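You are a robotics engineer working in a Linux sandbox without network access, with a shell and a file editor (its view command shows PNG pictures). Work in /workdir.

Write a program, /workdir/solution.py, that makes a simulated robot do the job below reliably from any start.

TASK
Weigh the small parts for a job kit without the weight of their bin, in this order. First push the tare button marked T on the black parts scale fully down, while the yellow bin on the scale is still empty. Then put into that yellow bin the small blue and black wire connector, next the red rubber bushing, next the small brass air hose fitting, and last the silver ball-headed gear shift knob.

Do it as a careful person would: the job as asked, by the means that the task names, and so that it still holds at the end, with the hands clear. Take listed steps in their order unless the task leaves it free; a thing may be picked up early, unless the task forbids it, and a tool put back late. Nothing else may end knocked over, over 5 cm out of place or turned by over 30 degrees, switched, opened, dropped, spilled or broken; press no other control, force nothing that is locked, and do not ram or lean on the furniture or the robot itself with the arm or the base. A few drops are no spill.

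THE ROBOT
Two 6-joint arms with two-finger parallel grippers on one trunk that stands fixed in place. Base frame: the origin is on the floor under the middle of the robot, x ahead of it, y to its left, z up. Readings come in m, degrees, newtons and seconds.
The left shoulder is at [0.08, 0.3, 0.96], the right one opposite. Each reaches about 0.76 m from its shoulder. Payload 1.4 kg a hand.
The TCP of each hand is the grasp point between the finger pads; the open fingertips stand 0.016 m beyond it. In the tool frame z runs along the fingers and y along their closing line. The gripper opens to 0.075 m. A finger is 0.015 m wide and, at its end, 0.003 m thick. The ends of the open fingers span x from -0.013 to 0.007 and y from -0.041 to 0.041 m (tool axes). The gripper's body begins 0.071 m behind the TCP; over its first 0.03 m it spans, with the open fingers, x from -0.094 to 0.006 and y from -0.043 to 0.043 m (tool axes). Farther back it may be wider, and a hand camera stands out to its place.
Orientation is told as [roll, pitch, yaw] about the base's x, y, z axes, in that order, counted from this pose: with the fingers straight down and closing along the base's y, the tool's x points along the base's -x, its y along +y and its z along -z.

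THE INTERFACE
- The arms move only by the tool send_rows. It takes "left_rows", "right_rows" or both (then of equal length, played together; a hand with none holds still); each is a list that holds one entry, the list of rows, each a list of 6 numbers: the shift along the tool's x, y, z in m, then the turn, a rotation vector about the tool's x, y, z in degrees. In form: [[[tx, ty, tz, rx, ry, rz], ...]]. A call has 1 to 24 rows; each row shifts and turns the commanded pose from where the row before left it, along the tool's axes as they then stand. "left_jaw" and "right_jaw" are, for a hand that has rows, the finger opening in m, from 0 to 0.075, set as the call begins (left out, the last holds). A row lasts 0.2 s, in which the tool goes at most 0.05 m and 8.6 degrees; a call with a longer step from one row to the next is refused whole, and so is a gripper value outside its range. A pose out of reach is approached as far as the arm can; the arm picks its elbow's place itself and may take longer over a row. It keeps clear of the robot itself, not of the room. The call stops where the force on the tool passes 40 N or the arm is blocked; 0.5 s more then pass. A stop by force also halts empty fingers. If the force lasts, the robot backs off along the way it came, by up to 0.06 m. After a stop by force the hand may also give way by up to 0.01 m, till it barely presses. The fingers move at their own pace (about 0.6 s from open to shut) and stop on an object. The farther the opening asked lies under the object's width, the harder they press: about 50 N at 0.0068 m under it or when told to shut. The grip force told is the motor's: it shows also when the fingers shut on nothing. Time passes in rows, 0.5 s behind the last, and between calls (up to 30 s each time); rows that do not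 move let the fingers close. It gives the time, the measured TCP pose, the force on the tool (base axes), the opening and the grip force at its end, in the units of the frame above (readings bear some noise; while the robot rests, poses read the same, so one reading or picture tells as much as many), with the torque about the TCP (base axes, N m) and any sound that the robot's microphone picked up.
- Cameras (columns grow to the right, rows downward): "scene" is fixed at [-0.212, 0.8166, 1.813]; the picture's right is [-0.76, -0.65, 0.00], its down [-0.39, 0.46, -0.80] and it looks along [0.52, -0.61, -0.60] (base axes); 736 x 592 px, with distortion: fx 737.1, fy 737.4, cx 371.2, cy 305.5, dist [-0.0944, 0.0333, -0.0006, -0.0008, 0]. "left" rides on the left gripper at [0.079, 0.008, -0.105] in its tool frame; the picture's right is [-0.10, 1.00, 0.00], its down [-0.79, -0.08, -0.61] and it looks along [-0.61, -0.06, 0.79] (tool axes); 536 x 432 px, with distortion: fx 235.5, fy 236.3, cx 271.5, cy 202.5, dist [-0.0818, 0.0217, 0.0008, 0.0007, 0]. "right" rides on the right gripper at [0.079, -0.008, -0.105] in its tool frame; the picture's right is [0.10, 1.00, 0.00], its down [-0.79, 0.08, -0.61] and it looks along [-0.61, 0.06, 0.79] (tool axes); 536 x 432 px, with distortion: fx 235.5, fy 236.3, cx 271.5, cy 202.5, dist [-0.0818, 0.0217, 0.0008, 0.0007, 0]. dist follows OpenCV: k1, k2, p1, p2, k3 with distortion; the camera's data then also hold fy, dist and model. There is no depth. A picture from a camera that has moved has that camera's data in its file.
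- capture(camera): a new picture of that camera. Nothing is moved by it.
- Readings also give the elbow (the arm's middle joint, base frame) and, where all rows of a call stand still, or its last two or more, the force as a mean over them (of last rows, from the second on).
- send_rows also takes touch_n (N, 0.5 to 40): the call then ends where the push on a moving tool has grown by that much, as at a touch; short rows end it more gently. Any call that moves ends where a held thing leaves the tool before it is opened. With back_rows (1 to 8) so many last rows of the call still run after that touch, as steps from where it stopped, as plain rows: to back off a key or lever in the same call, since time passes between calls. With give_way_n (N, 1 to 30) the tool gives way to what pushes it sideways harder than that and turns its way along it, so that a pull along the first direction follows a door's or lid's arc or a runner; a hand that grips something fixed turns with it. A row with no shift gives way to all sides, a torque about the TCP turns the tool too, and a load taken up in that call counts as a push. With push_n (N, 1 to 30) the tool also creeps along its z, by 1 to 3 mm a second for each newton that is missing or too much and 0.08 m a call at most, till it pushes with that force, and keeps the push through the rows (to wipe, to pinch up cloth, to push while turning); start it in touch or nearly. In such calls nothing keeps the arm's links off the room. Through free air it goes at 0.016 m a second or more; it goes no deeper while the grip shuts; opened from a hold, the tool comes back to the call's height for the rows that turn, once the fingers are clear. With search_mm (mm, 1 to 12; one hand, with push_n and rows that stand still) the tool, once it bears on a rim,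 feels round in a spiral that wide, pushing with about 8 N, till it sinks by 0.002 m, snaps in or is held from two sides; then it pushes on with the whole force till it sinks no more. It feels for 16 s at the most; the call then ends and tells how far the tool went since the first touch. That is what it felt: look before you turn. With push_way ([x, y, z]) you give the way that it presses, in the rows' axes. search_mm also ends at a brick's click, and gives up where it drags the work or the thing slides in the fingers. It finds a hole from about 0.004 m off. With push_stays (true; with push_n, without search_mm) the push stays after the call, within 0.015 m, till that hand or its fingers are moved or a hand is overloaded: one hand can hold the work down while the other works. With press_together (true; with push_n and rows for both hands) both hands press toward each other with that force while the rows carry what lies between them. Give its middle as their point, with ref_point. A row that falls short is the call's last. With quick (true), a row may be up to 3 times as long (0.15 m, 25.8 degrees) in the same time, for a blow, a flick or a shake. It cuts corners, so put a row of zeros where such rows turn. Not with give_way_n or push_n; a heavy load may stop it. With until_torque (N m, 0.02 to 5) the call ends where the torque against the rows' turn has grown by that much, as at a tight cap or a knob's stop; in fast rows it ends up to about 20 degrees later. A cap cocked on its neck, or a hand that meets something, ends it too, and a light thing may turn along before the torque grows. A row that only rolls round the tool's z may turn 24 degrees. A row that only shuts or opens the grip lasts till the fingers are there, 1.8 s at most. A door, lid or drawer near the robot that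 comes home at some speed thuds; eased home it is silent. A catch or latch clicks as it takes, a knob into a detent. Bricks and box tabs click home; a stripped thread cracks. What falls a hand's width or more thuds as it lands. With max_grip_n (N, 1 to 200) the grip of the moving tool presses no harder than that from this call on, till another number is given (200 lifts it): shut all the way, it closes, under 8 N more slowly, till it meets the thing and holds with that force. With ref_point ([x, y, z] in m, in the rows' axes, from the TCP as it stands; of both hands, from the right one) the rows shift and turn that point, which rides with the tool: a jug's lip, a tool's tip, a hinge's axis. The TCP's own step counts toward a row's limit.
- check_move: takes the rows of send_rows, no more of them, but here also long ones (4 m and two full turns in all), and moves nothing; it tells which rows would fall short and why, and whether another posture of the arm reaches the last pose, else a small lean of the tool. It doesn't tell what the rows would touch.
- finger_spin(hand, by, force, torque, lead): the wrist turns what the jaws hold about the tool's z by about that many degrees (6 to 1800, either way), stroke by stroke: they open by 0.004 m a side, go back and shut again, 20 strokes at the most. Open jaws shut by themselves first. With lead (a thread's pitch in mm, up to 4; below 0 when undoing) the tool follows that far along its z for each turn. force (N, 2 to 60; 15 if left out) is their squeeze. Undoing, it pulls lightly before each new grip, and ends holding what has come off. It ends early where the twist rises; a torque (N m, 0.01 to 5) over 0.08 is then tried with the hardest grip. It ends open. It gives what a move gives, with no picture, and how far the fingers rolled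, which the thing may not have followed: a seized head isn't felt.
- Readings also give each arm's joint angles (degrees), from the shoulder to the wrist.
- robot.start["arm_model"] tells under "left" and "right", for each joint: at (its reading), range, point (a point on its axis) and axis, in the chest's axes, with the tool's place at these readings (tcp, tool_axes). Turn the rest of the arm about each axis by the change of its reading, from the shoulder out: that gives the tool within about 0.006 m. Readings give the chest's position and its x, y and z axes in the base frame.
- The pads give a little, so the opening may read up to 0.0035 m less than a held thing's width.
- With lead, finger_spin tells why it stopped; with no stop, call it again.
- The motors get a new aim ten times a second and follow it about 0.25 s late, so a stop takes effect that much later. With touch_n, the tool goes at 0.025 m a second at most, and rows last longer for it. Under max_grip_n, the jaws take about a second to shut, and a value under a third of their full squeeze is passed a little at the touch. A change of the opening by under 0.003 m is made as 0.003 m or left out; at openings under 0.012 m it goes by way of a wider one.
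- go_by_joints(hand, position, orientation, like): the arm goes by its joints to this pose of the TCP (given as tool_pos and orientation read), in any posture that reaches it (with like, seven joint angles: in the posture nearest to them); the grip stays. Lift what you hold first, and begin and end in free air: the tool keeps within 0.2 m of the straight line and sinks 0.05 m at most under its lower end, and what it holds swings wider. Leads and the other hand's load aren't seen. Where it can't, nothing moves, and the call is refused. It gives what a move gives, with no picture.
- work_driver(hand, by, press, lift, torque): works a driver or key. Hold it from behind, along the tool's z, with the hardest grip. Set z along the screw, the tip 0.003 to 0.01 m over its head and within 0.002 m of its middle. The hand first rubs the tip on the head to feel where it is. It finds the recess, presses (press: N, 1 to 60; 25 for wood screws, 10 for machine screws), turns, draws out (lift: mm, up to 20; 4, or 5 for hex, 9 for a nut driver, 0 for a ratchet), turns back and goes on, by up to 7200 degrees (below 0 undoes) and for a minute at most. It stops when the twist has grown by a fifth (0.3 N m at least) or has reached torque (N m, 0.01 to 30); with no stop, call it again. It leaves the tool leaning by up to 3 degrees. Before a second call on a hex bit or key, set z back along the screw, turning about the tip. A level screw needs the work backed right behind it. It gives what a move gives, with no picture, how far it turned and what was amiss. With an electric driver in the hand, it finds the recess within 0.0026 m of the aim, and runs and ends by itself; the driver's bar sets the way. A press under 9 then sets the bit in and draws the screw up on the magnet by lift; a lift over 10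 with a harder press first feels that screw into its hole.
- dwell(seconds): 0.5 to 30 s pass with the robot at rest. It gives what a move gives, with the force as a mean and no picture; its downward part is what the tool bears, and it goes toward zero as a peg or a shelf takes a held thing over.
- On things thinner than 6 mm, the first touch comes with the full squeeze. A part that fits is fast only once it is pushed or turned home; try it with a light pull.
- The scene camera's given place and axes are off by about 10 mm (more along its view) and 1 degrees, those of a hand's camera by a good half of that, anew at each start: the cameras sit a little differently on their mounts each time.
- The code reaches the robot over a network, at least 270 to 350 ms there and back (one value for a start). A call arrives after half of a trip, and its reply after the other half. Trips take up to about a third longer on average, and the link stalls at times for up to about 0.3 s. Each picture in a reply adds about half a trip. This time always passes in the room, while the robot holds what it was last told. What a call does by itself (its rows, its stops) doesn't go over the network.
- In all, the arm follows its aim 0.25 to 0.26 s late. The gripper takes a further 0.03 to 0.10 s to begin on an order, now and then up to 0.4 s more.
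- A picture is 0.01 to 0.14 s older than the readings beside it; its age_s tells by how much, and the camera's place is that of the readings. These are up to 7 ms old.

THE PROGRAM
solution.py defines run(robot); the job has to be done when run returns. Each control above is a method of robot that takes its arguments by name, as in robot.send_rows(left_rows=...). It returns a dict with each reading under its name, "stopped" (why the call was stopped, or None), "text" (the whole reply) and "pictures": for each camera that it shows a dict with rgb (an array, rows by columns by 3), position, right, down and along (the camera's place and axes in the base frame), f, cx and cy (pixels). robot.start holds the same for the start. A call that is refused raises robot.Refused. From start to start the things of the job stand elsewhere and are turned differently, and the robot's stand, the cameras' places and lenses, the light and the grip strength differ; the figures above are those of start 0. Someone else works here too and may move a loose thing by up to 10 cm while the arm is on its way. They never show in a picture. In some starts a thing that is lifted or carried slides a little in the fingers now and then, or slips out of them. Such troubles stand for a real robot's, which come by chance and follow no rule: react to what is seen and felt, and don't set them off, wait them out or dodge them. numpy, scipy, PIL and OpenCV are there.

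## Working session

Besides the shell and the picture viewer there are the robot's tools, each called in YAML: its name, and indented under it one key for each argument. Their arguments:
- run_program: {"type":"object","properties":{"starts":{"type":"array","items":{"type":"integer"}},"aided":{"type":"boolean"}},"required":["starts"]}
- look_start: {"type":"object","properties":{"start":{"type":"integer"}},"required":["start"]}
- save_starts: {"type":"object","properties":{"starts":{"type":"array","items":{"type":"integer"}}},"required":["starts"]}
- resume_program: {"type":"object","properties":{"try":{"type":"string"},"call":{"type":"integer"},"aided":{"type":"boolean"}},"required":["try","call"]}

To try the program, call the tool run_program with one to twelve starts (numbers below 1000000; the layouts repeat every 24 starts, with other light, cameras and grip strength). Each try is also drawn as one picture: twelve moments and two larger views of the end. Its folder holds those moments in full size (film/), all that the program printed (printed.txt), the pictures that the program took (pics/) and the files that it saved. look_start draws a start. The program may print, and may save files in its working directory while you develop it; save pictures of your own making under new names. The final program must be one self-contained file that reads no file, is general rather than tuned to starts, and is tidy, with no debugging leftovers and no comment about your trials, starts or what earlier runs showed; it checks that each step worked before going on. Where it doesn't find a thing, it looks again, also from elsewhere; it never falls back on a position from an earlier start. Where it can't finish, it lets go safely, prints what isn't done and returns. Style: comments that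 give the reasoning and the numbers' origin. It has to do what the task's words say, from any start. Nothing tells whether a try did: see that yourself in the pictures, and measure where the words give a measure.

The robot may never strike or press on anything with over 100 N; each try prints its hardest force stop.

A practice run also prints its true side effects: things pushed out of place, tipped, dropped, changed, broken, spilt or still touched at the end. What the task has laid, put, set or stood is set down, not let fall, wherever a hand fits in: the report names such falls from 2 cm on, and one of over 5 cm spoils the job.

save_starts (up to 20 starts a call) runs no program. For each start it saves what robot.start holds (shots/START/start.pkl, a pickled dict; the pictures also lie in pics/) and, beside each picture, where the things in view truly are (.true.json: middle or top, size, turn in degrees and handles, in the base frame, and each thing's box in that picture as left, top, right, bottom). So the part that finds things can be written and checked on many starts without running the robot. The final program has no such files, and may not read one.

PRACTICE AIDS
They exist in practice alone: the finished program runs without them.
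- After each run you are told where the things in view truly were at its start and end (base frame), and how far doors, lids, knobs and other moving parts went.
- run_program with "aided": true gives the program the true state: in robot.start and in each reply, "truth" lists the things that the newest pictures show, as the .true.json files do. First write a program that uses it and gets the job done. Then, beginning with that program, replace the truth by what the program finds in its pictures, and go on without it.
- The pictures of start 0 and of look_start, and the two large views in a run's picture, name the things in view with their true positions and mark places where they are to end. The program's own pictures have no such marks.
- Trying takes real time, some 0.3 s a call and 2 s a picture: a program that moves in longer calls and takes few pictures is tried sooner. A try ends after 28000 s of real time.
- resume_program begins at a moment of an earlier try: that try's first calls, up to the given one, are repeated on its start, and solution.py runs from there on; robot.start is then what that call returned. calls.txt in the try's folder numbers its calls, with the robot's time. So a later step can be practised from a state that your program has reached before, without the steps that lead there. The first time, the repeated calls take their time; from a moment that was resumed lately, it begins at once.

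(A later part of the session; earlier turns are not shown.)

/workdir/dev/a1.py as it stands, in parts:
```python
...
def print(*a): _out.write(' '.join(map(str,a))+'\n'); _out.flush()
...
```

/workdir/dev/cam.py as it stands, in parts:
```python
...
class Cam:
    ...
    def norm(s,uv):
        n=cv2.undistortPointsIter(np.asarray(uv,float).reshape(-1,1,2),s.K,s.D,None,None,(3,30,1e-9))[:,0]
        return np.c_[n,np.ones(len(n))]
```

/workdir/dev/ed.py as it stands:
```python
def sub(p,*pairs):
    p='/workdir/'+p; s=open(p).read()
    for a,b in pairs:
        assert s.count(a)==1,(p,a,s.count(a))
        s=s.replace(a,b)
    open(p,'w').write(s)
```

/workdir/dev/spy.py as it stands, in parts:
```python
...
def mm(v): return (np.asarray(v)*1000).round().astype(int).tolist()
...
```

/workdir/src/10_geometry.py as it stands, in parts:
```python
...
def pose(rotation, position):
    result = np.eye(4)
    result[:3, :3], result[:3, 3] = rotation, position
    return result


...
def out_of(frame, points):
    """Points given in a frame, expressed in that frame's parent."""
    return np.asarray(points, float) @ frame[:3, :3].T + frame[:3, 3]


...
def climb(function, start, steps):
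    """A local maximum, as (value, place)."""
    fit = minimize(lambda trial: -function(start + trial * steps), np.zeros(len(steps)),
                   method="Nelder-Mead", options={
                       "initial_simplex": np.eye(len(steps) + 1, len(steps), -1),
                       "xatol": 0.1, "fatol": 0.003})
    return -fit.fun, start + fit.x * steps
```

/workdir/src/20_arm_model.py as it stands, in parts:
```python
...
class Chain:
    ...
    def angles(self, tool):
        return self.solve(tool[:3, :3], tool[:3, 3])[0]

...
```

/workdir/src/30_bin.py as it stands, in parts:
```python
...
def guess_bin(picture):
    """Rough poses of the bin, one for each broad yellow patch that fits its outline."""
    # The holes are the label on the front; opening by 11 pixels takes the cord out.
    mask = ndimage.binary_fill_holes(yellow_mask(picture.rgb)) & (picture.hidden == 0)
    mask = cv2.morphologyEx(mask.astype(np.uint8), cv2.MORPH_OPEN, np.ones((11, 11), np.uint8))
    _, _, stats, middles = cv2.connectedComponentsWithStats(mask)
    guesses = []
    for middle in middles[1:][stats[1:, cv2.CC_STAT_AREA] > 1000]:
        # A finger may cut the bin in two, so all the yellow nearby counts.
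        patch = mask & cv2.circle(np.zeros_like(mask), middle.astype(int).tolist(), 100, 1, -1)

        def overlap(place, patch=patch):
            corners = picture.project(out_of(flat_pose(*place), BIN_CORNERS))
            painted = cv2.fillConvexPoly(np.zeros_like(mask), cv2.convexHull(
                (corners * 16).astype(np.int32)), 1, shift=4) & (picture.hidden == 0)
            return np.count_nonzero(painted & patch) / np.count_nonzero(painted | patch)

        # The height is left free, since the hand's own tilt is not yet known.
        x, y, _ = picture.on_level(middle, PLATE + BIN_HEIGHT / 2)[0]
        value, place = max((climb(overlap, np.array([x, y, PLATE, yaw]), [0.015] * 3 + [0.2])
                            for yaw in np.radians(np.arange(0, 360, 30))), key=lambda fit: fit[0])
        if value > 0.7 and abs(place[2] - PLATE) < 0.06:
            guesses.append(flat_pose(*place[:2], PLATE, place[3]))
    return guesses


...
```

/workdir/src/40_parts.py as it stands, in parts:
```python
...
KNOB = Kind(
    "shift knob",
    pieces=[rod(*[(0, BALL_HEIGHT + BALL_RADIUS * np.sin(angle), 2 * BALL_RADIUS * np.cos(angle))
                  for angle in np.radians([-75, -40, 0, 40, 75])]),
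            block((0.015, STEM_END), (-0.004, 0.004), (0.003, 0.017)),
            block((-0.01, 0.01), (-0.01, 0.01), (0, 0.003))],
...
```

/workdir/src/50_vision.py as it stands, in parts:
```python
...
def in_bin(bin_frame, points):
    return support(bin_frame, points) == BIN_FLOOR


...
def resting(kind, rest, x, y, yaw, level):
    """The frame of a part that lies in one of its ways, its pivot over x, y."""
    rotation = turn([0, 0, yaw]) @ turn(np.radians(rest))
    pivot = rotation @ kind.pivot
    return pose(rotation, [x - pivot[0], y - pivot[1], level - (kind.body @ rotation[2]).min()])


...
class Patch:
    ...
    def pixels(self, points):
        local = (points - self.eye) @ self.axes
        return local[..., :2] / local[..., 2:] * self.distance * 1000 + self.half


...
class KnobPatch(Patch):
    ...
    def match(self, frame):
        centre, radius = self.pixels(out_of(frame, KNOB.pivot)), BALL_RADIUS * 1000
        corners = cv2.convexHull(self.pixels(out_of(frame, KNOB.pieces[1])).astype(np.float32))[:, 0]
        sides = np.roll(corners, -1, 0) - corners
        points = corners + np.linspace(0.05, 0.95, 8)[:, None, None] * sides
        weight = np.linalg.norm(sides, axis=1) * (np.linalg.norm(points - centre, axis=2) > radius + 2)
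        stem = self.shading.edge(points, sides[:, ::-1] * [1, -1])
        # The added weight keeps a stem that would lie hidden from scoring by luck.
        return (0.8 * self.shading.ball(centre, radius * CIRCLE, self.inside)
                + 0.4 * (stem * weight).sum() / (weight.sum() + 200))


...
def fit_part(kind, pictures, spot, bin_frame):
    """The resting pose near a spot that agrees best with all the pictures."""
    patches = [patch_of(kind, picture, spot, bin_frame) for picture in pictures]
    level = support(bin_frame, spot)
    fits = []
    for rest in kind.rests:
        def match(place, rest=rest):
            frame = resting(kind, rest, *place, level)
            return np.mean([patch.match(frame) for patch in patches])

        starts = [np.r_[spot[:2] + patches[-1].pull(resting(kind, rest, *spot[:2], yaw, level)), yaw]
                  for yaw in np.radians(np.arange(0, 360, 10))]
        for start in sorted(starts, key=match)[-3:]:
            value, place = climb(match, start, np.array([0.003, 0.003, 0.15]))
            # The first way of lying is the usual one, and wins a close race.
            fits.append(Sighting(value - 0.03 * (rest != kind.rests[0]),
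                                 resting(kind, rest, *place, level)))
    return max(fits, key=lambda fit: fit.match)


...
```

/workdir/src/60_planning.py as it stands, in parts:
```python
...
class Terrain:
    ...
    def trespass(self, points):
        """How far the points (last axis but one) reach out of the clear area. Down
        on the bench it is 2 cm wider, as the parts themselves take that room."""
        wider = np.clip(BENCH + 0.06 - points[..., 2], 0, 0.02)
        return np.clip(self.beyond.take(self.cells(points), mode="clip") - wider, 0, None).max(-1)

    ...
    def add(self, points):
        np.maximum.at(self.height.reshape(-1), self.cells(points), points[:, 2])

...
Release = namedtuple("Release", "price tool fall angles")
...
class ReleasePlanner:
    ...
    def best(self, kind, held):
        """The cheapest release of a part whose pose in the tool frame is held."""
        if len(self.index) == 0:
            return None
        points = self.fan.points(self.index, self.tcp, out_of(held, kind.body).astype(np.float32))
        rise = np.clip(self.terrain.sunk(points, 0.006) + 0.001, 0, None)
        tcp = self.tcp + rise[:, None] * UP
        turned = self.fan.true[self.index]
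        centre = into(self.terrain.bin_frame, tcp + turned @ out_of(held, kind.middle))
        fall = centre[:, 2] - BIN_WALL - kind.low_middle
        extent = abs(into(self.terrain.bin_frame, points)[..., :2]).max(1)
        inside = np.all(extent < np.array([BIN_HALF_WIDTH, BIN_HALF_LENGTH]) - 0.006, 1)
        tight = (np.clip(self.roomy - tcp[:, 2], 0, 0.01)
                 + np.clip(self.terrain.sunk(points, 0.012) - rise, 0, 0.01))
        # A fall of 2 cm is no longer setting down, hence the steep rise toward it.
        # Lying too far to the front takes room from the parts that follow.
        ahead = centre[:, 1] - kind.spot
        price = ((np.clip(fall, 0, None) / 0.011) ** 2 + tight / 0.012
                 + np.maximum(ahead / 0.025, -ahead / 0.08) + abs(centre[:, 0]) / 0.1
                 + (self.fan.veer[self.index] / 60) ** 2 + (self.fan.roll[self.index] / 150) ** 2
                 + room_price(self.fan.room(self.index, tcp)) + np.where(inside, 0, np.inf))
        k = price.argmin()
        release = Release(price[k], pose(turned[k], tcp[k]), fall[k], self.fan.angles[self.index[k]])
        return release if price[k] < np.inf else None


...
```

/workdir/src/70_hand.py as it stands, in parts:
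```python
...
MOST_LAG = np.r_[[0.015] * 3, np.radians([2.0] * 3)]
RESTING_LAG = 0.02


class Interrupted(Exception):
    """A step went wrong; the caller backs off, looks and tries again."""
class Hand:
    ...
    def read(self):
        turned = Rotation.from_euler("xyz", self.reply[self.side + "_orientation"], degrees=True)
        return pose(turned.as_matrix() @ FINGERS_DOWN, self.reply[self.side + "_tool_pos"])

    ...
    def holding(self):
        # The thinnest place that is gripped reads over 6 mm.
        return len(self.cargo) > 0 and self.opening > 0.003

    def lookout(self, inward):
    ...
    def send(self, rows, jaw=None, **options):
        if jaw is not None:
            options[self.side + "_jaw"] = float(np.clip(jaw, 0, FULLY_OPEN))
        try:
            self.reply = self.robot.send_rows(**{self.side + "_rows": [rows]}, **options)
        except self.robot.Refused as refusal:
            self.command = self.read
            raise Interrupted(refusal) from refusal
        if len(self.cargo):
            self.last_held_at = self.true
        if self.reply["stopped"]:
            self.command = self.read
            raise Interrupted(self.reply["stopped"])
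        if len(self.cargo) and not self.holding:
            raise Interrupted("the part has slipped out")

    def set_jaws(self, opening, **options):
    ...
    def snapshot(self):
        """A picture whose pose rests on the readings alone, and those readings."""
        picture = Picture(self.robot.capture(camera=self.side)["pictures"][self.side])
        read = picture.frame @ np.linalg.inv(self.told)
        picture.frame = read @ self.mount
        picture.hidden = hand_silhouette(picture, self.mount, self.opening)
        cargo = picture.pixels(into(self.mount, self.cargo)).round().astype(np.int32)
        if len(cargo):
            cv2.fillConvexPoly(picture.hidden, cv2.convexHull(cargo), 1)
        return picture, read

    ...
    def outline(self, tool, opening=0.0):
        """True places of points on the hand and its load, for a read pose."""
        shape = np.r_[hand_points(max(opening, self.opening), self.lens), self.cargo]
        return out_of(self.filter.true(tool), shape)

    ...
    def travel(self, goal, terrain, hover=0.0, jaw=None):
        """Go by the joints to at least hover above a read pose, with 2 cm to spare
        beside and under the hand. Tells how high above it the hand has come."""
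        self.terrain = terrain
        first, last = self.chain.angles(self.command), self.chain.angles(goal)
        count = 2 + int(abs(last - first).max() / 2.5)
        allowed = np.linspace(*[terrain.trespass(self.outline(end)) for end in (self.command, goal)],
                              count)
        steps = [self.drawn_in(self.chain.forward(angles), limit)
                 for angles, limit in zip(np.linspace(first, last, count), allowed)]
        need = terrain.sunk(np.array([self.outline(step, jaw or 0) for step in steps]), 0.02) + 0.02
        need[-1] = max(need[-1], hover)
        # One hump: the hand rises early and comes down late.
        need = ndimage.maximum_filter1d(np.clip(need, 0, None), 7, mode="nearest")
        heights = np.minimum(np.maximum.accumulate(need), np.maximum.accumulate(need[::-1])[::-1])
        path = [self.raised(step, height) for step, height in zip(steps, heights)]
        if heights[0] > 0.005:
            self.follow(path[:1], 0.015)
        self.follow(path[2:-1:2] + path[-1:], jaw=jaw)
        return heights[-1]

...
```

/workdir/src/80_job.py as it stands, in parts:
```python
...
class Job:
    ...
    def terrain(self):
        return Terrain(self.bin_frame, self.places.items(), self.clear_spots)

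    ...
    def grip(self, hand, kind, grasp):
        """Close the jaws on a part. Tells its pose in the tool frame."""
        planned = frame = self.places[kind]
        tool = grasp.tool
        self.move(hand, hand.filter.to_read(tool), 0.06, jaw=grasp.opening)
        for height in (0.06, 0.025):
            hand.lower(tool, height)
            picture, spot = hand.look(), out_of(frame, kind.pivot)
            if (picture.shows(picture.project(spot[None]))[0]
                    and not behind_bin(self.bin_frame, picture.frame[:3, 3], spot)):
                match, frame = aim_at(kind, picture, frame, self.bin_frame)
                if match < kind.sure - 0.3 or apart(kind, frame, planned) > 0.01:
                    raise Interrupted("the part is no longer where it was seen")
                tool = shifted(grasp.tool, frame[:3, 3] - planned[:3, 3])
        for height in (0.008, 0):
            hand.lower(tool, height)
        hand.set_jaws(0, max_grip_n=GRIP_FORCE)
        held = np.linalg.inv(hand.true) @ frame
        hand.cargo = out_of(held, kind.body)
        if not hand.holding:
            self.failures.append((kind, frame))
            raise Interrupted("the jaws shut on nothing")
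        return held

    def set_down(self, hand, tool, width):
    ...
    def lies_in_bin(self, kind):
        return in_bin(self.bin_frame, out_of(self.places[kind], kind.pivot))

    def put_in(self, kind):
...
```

```bash
cd /workdir; for d in runs/014_*; do echo == $d; grep -h "NEAR\|!!\|FAILED\|nobin\|LOCATE\|END" $d/out.txt | uniq | tr '\n' ';' | cut -c1-700; echo; cat $d/printed.txt; done; sed -n '/LOCATE shift/,$p' runs/014_start89/out.txt | cut -c1-150
```

```text
== runs/014_start113
LOCATE wire connector clock 59.5;LOCATE rubber bushing clock 130.1;LOCATE air fitting clock 197.3;LOCATE shift knob clock 261.9;   NEAR rest 7;   look 27 left grip knob nobin;   NEAR rest 14;   NEAR rest 15;END 319.9 bin [0.598, 0.04, 0.985] -180.0;

== runs/014_start43
LOCATE wire connector clock 61.4;LOCATE rubber bushing clock 116.9;   NEAR compr 8;LOCATE air fitting clock 165.7;LOCATE shift knob clock 231.1;END 290.3 bin [0.598, 0.041, 0.985] -180.0;

== runs/014_start51
LOCATE wire connector clock 49.2;LOCATE rubber bushing clock 108.6;LOCATE air fitting clock 160.0;LOCATE shift knob clock 211.6;END 265.0 bin [0.648, -0.11, 0.985] 180.0;

== runs/014_start53
LOCATE wire connector clock 47.5;LOCATE rubber bushing clock 108.5;LOCATE air fitting clock 161.7;LOCATE shift knob clock 215.0;END 274.6 bin [0.648, -0.06, 0.985] 180.0;

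== runs/014_start60
LOCATE wire connector clock 45.4;LOCATE rubber bushing clock 107.9;LOCATE air fitting clock 158.7;LOCATE shift knob clock 217.0;   look 25 left grip knob nobin;END 270.6 bin [0.597, -0.06, 0.985] 179.0;

== runs/014_start89
LOCATE wire connector clock 58.7;LOCATE rubber bushing clock 120.1;LOCATE air fitting clock 170.7;LOCATE shift knob clock 236.2;   NEAR rest 8;   look 25 left grip knob nobin;   !! 275 stopped in row 6 (left hand): the held thing left the tool; the commanded pose is now the measured one [];  CARRY FAILED stopped in row 6 (left hand): the held thing left the tool; the commanded pose is now the measured one at [48, 141, 102] yaw 113 tilt 10;  CARRY FAILED the part has slipped out at [43, 142, 133] yaw 113 tilt 13;LOCATE shift knob clock 293.5;   NEAR rest 12;END 354.0 bin [0.599, 0.039, 0.985] 180.0;

LOCATE shift knob clock 236.2
   look 23 left look_from knob 
     ft knob match 0.91 credit 0.40 [62, 143, -1] yaw 113 tilt 0
     ft knob match 0.56 credit -0.12 [56, 123, -1] yaw -34 tilt 0
     ft knob match 0.53 credit -0.15 [105, 141, -1] yaw 161 tilt 0
  seek shift knob [62, 143, -1] yaw 113 tilt 0 pic 23 truth [63, 142, -1] yaw 114 tilt 0
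  located [63, 143, -1] yaw 113 tilt 0 truth [63, 142, -1] yaw 114 tilt 0
  plan price 8.5 w32 open44 left h-12 t52 r0 room39 cpu 4
   NEAR rest 8
   look 24 left grip knob 
   aim 0.86 [1, 0, 2]
   look 25 left grip knob nobin
   aim 0.62 [-1, -3, -1]
   lower 0 err [-1, 0, -5] [0, 0, 0] lag [0, -5, -8]
  gripped 0.0318 26.9
  set down left h-55 t49 r-41 room19 [-19, -16, 28] yaw 102 tilt 32 fall 10
   !! 275 stopped in row 6 (left hand): the held thing left the tool; the commanded pose is now the measured one []
  CARRY FAILED stopped in row 6 (left hand): the held thing left the tool; the commanded pose is now the measured one at [48, 141, 102] yaw 113 tilt 1
  set down left h-12 t52 r0 room38 [63, 140, 0] yaw 113 tilt 0 fall -18
  CARRY FAILED the part has slipped out at [43, 142, 133] yaw 113 tilt 13
   look 26 left look_from knob 
   panel ([-104, -54, 3], 39, True)
   change 0.04
   look 27 left look_from knob 
     ft knob match 1.01 credit 0.33 [61, 142, -1] yaw 103 tilt 0
     ft knob match 0.63 credit -0.05 [184, 233, -1] yaw 92 tilt 0
  seek shift knob [61, 142, -1] yaw 103 tilt 0 pic 27 truth [59, 141, -1] yaw 101 tilt 0
LOCATE shift knob clock 293.5
   look 28 left look_from knob 
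     ft knob match 0.98 credit 0.47 [58, 141, -1] yaw 98 tilt 0
     ft knob match 0.63 credit -0.05 [8, 125, -1] yaw -95 tilt 0
     ft knob match 0.62 credit -0.06 [38, 126, -1] yaw -93 tilt 0
  seek shift knob [58, 141, -1] yaw 98 tilt 0 pic 28 truth [59, 141, -1] yaw 101 tilt 0
  located [59, 142, -1] yaw 99 tilt 0 truth [59, 141, -1] yaw 101 tilt 0
  plan price 15.3 w32 open44 left h-24 t52 r7 room41 cpu 4
  plan None cpu 0
   NEAR rest 12
   look 29 left grip knob 
   aim 0.85 [1, 0, 2]
   look 30 left grip knob 
   aim 0.59 [0, 0, 0]
   lower 0 err [1, 0, -1] [0, 0, 0] lag [1, 0, -8]
  gripped 0.0328 25.7
  set down left h-52 t49 r-38 room19 [-17, -32, 30] yaw 107 tilt 35 fall 12
   look 31 left set_down knob 
   lower 0.0 err [-2, 1, -1] [0, 0, 0] lag [1, -2, -2]
   look 32 left look_from knob 
   panel ([-104, -54, 3], 47, True)
   change 3.12
     ft knob match 0.83 credit 0.44 [-23, -51, 20] yaw 114 tilt 0
  seek shift knob [-23, -51, 20] yaw 114 tilt 0 pic 32 truth [-26, -45, 20] yaw 112 tilt 0
END 354.0 bin [0.599, 0.039, 0.985] 180.0
```

```bash
cd /workdir/dev; python - <<'E'
from ed import sub
sub('src/70_hand.py',("""        if len(self.cargo):
            self.last_held_at = self.true
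        if self.reply["stopped"]:
            self.command = self.read
            raise Interrupted(self.reply["stopped"])
        if len(self.cargo) and not self.holding:
            raise Interrupted("the part has slipped out")
""","""        trouble = self.reply["stopped"] or ""
        if self.holding:
            self.last_held_at = self.true
            # The robot tells of a loss before the jaws have had time to close.
            if self.opening < THINNEST_HOLD or "left the tool" in trouble:
                self.cargo, trouble = self.cargo[:0], "the part has slipped out"
        if trouble:
            self.command = self.read
            raise Interrupted(trouble)
"""),
("""        # The thinnest place that is gripped reads over 6 mm.
        return len(self.cargo) > 0 and self.opening > 0.003
""","""        return len(self.cargo) > 0
"""),
("""RESTING_LAG = 0.02
""","""RESTING_LAG = 0.02
# The thinnest place that is gripped is 8 mm wide, and may read 3.5 mm less.
THINNEST_HOLD = 0.003
"""),
("""        allowed = np.linspace(*[terrain.trespass(self.outline(end)) for end in (self.command, goal)],
                              count)
""","""        allowed = np.linspace(terrain.trespass(self.outline(self.command)),
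                              terrain.trespass(self.outline(goal)), count)
"""),
("""        if len(cargo):
            cv2""","""        if self.holding:
            cv2"""))
sub('src/80_job.py',("""        held = np.linalg.inv(hand.true) @ frame
        hand.cargo = out_of(held, kind.body)
        if not hand.holding:
            self.failures.append((kind, frame))
            raise Interrupted("the jaws shut on nothing")
        return held
""","""        if hand.opening < THINNEST_HOLD:
            self.failures.append((kind, frame))
            raise Interrupted("the jaws shut on nothing")
        held = np.linalg.inv(hand.true) @ frame
        hand.cargo, hand.last_held_at = out_of(held, kind.body), hand.true
        return held
"""),
("""        return in_bin(self.bin_frame, out_of(self.places[kind], kind.pivot))
""","""        return kind in self.places and in_bin(self.bin_frame, out_of(self.places[kind], kind.pivot))
"""))
sub('src/60_planning.py',("""        release = Release(price[k], pose(turned[k], tcp[k]), fall[k], self.fan.angles[self.index[k]])
        return release if price[k] < np.inf else None
""","""        if price[k] == np.inf:
            return None
        return Release(price[k], pose(turned[k], tcp[k]), fall[k], self.fan.angles[self.index[k]])
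"""))
sub('src/50_vision.py',("""        corners = cv2.convexHull(self.pixels(out_of(frame, KNOB.pieces[1])).astype(np.float32))[:, 0]
""","""        stem_pixels = self.pixels(out_of(frame, KNOB.pieces[1]))
        corners = cv2.convexHull(stem_pixels.astype(np.float32))[:, 0]
"""),
("""        weight = np.linalg.norm(sides, axis=1) * (np.linalg.norm(points - centre, axis=2) > radius + 2)
""","""        off_ball = np.linalg.norm(points - centre, axis=2) > radius + 2
        weight = np.linalg.norm(sides, axis=1) * off_ball
"""),
("""        starts = [np.r_[spot[:2] + patches[-1].pull(resting(kind, rest, *spot[:2], yaw, level)), yaw]
                  for yaw in np.radians(np.arange(0, 360, 10))]
        for start in sorted(starts, key=match)[-3:]:
            value, place = climb(match, start, np.array([0.003, 0.003, 0.15]))
""","""        guesses = []
        for yaw in np.radians(np.arange(0, 360, 10)):
            pull = patches[-1].pull(resting(kind, rest, *spot[:2], yaw, level))
            guesses.append(np.r_[spot[:2] + pull, yaw])
        for guess in sorted(guesses, key=match)[-3:]:
            value, place = climb(match, guess, np.array([0.003, 0.003, 0.15]))
"""))
E
cd ..; cat src/[0-9]*.py > /tmp/p.py; awk 'length>100{print FILENAME": "FNR": "length}' src/*.py; python - <<'E'
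import ast,re,collections
s=open('/tmp/p.py').read(); t=ast.parse(s)
names=collections.Counter(re.findall(r'[A-Za-z_]\w*',s))
defs=set()
for n in ast.walk(t):
    if isinstance(n,(ast.FunctionDef,ast.ClassDef)): defs.add(n.name)
    if isinstance(n,ast.Name) and isinstance(n.ctx,ast.Store): defs.add(n.id)
    if isinstance(n,ast.Attribute) and isinstance(n.ctx,ast.Store): defs.add(n.attr)
    if isinstance(n,ast.arg): defs.add(n.arg)
    if isinstance(n,ast.alias): defs.add(n.asname or n.name)
print([d for d in defs if names[d]<2])
# locals stored but never loaded per function
for f in ast.walk(t):
    if isinstance(f,ast.FunctionDef):
        st={n.id for n in ast.walk(f) if isinstance(n,ast.Name) and isinstance(n.ctx,ast.Store)}|{a.arg for a in f.args.args}
        ld={n.id for n in ast.walk(f) if isinstance(n,ast.Name) and isinstance(n.ctx,ast.Load)}
        u=st-ld-{'_','self'}
        if u: print(f.name,u)
E
```

```text
['__post_init__']
```

```bash
cd /workdir; cat src/[0-9]*.py dev/spy.py > solution.py; python -c "import solution"; rm -f out.txt
```

```text
(no output)
```

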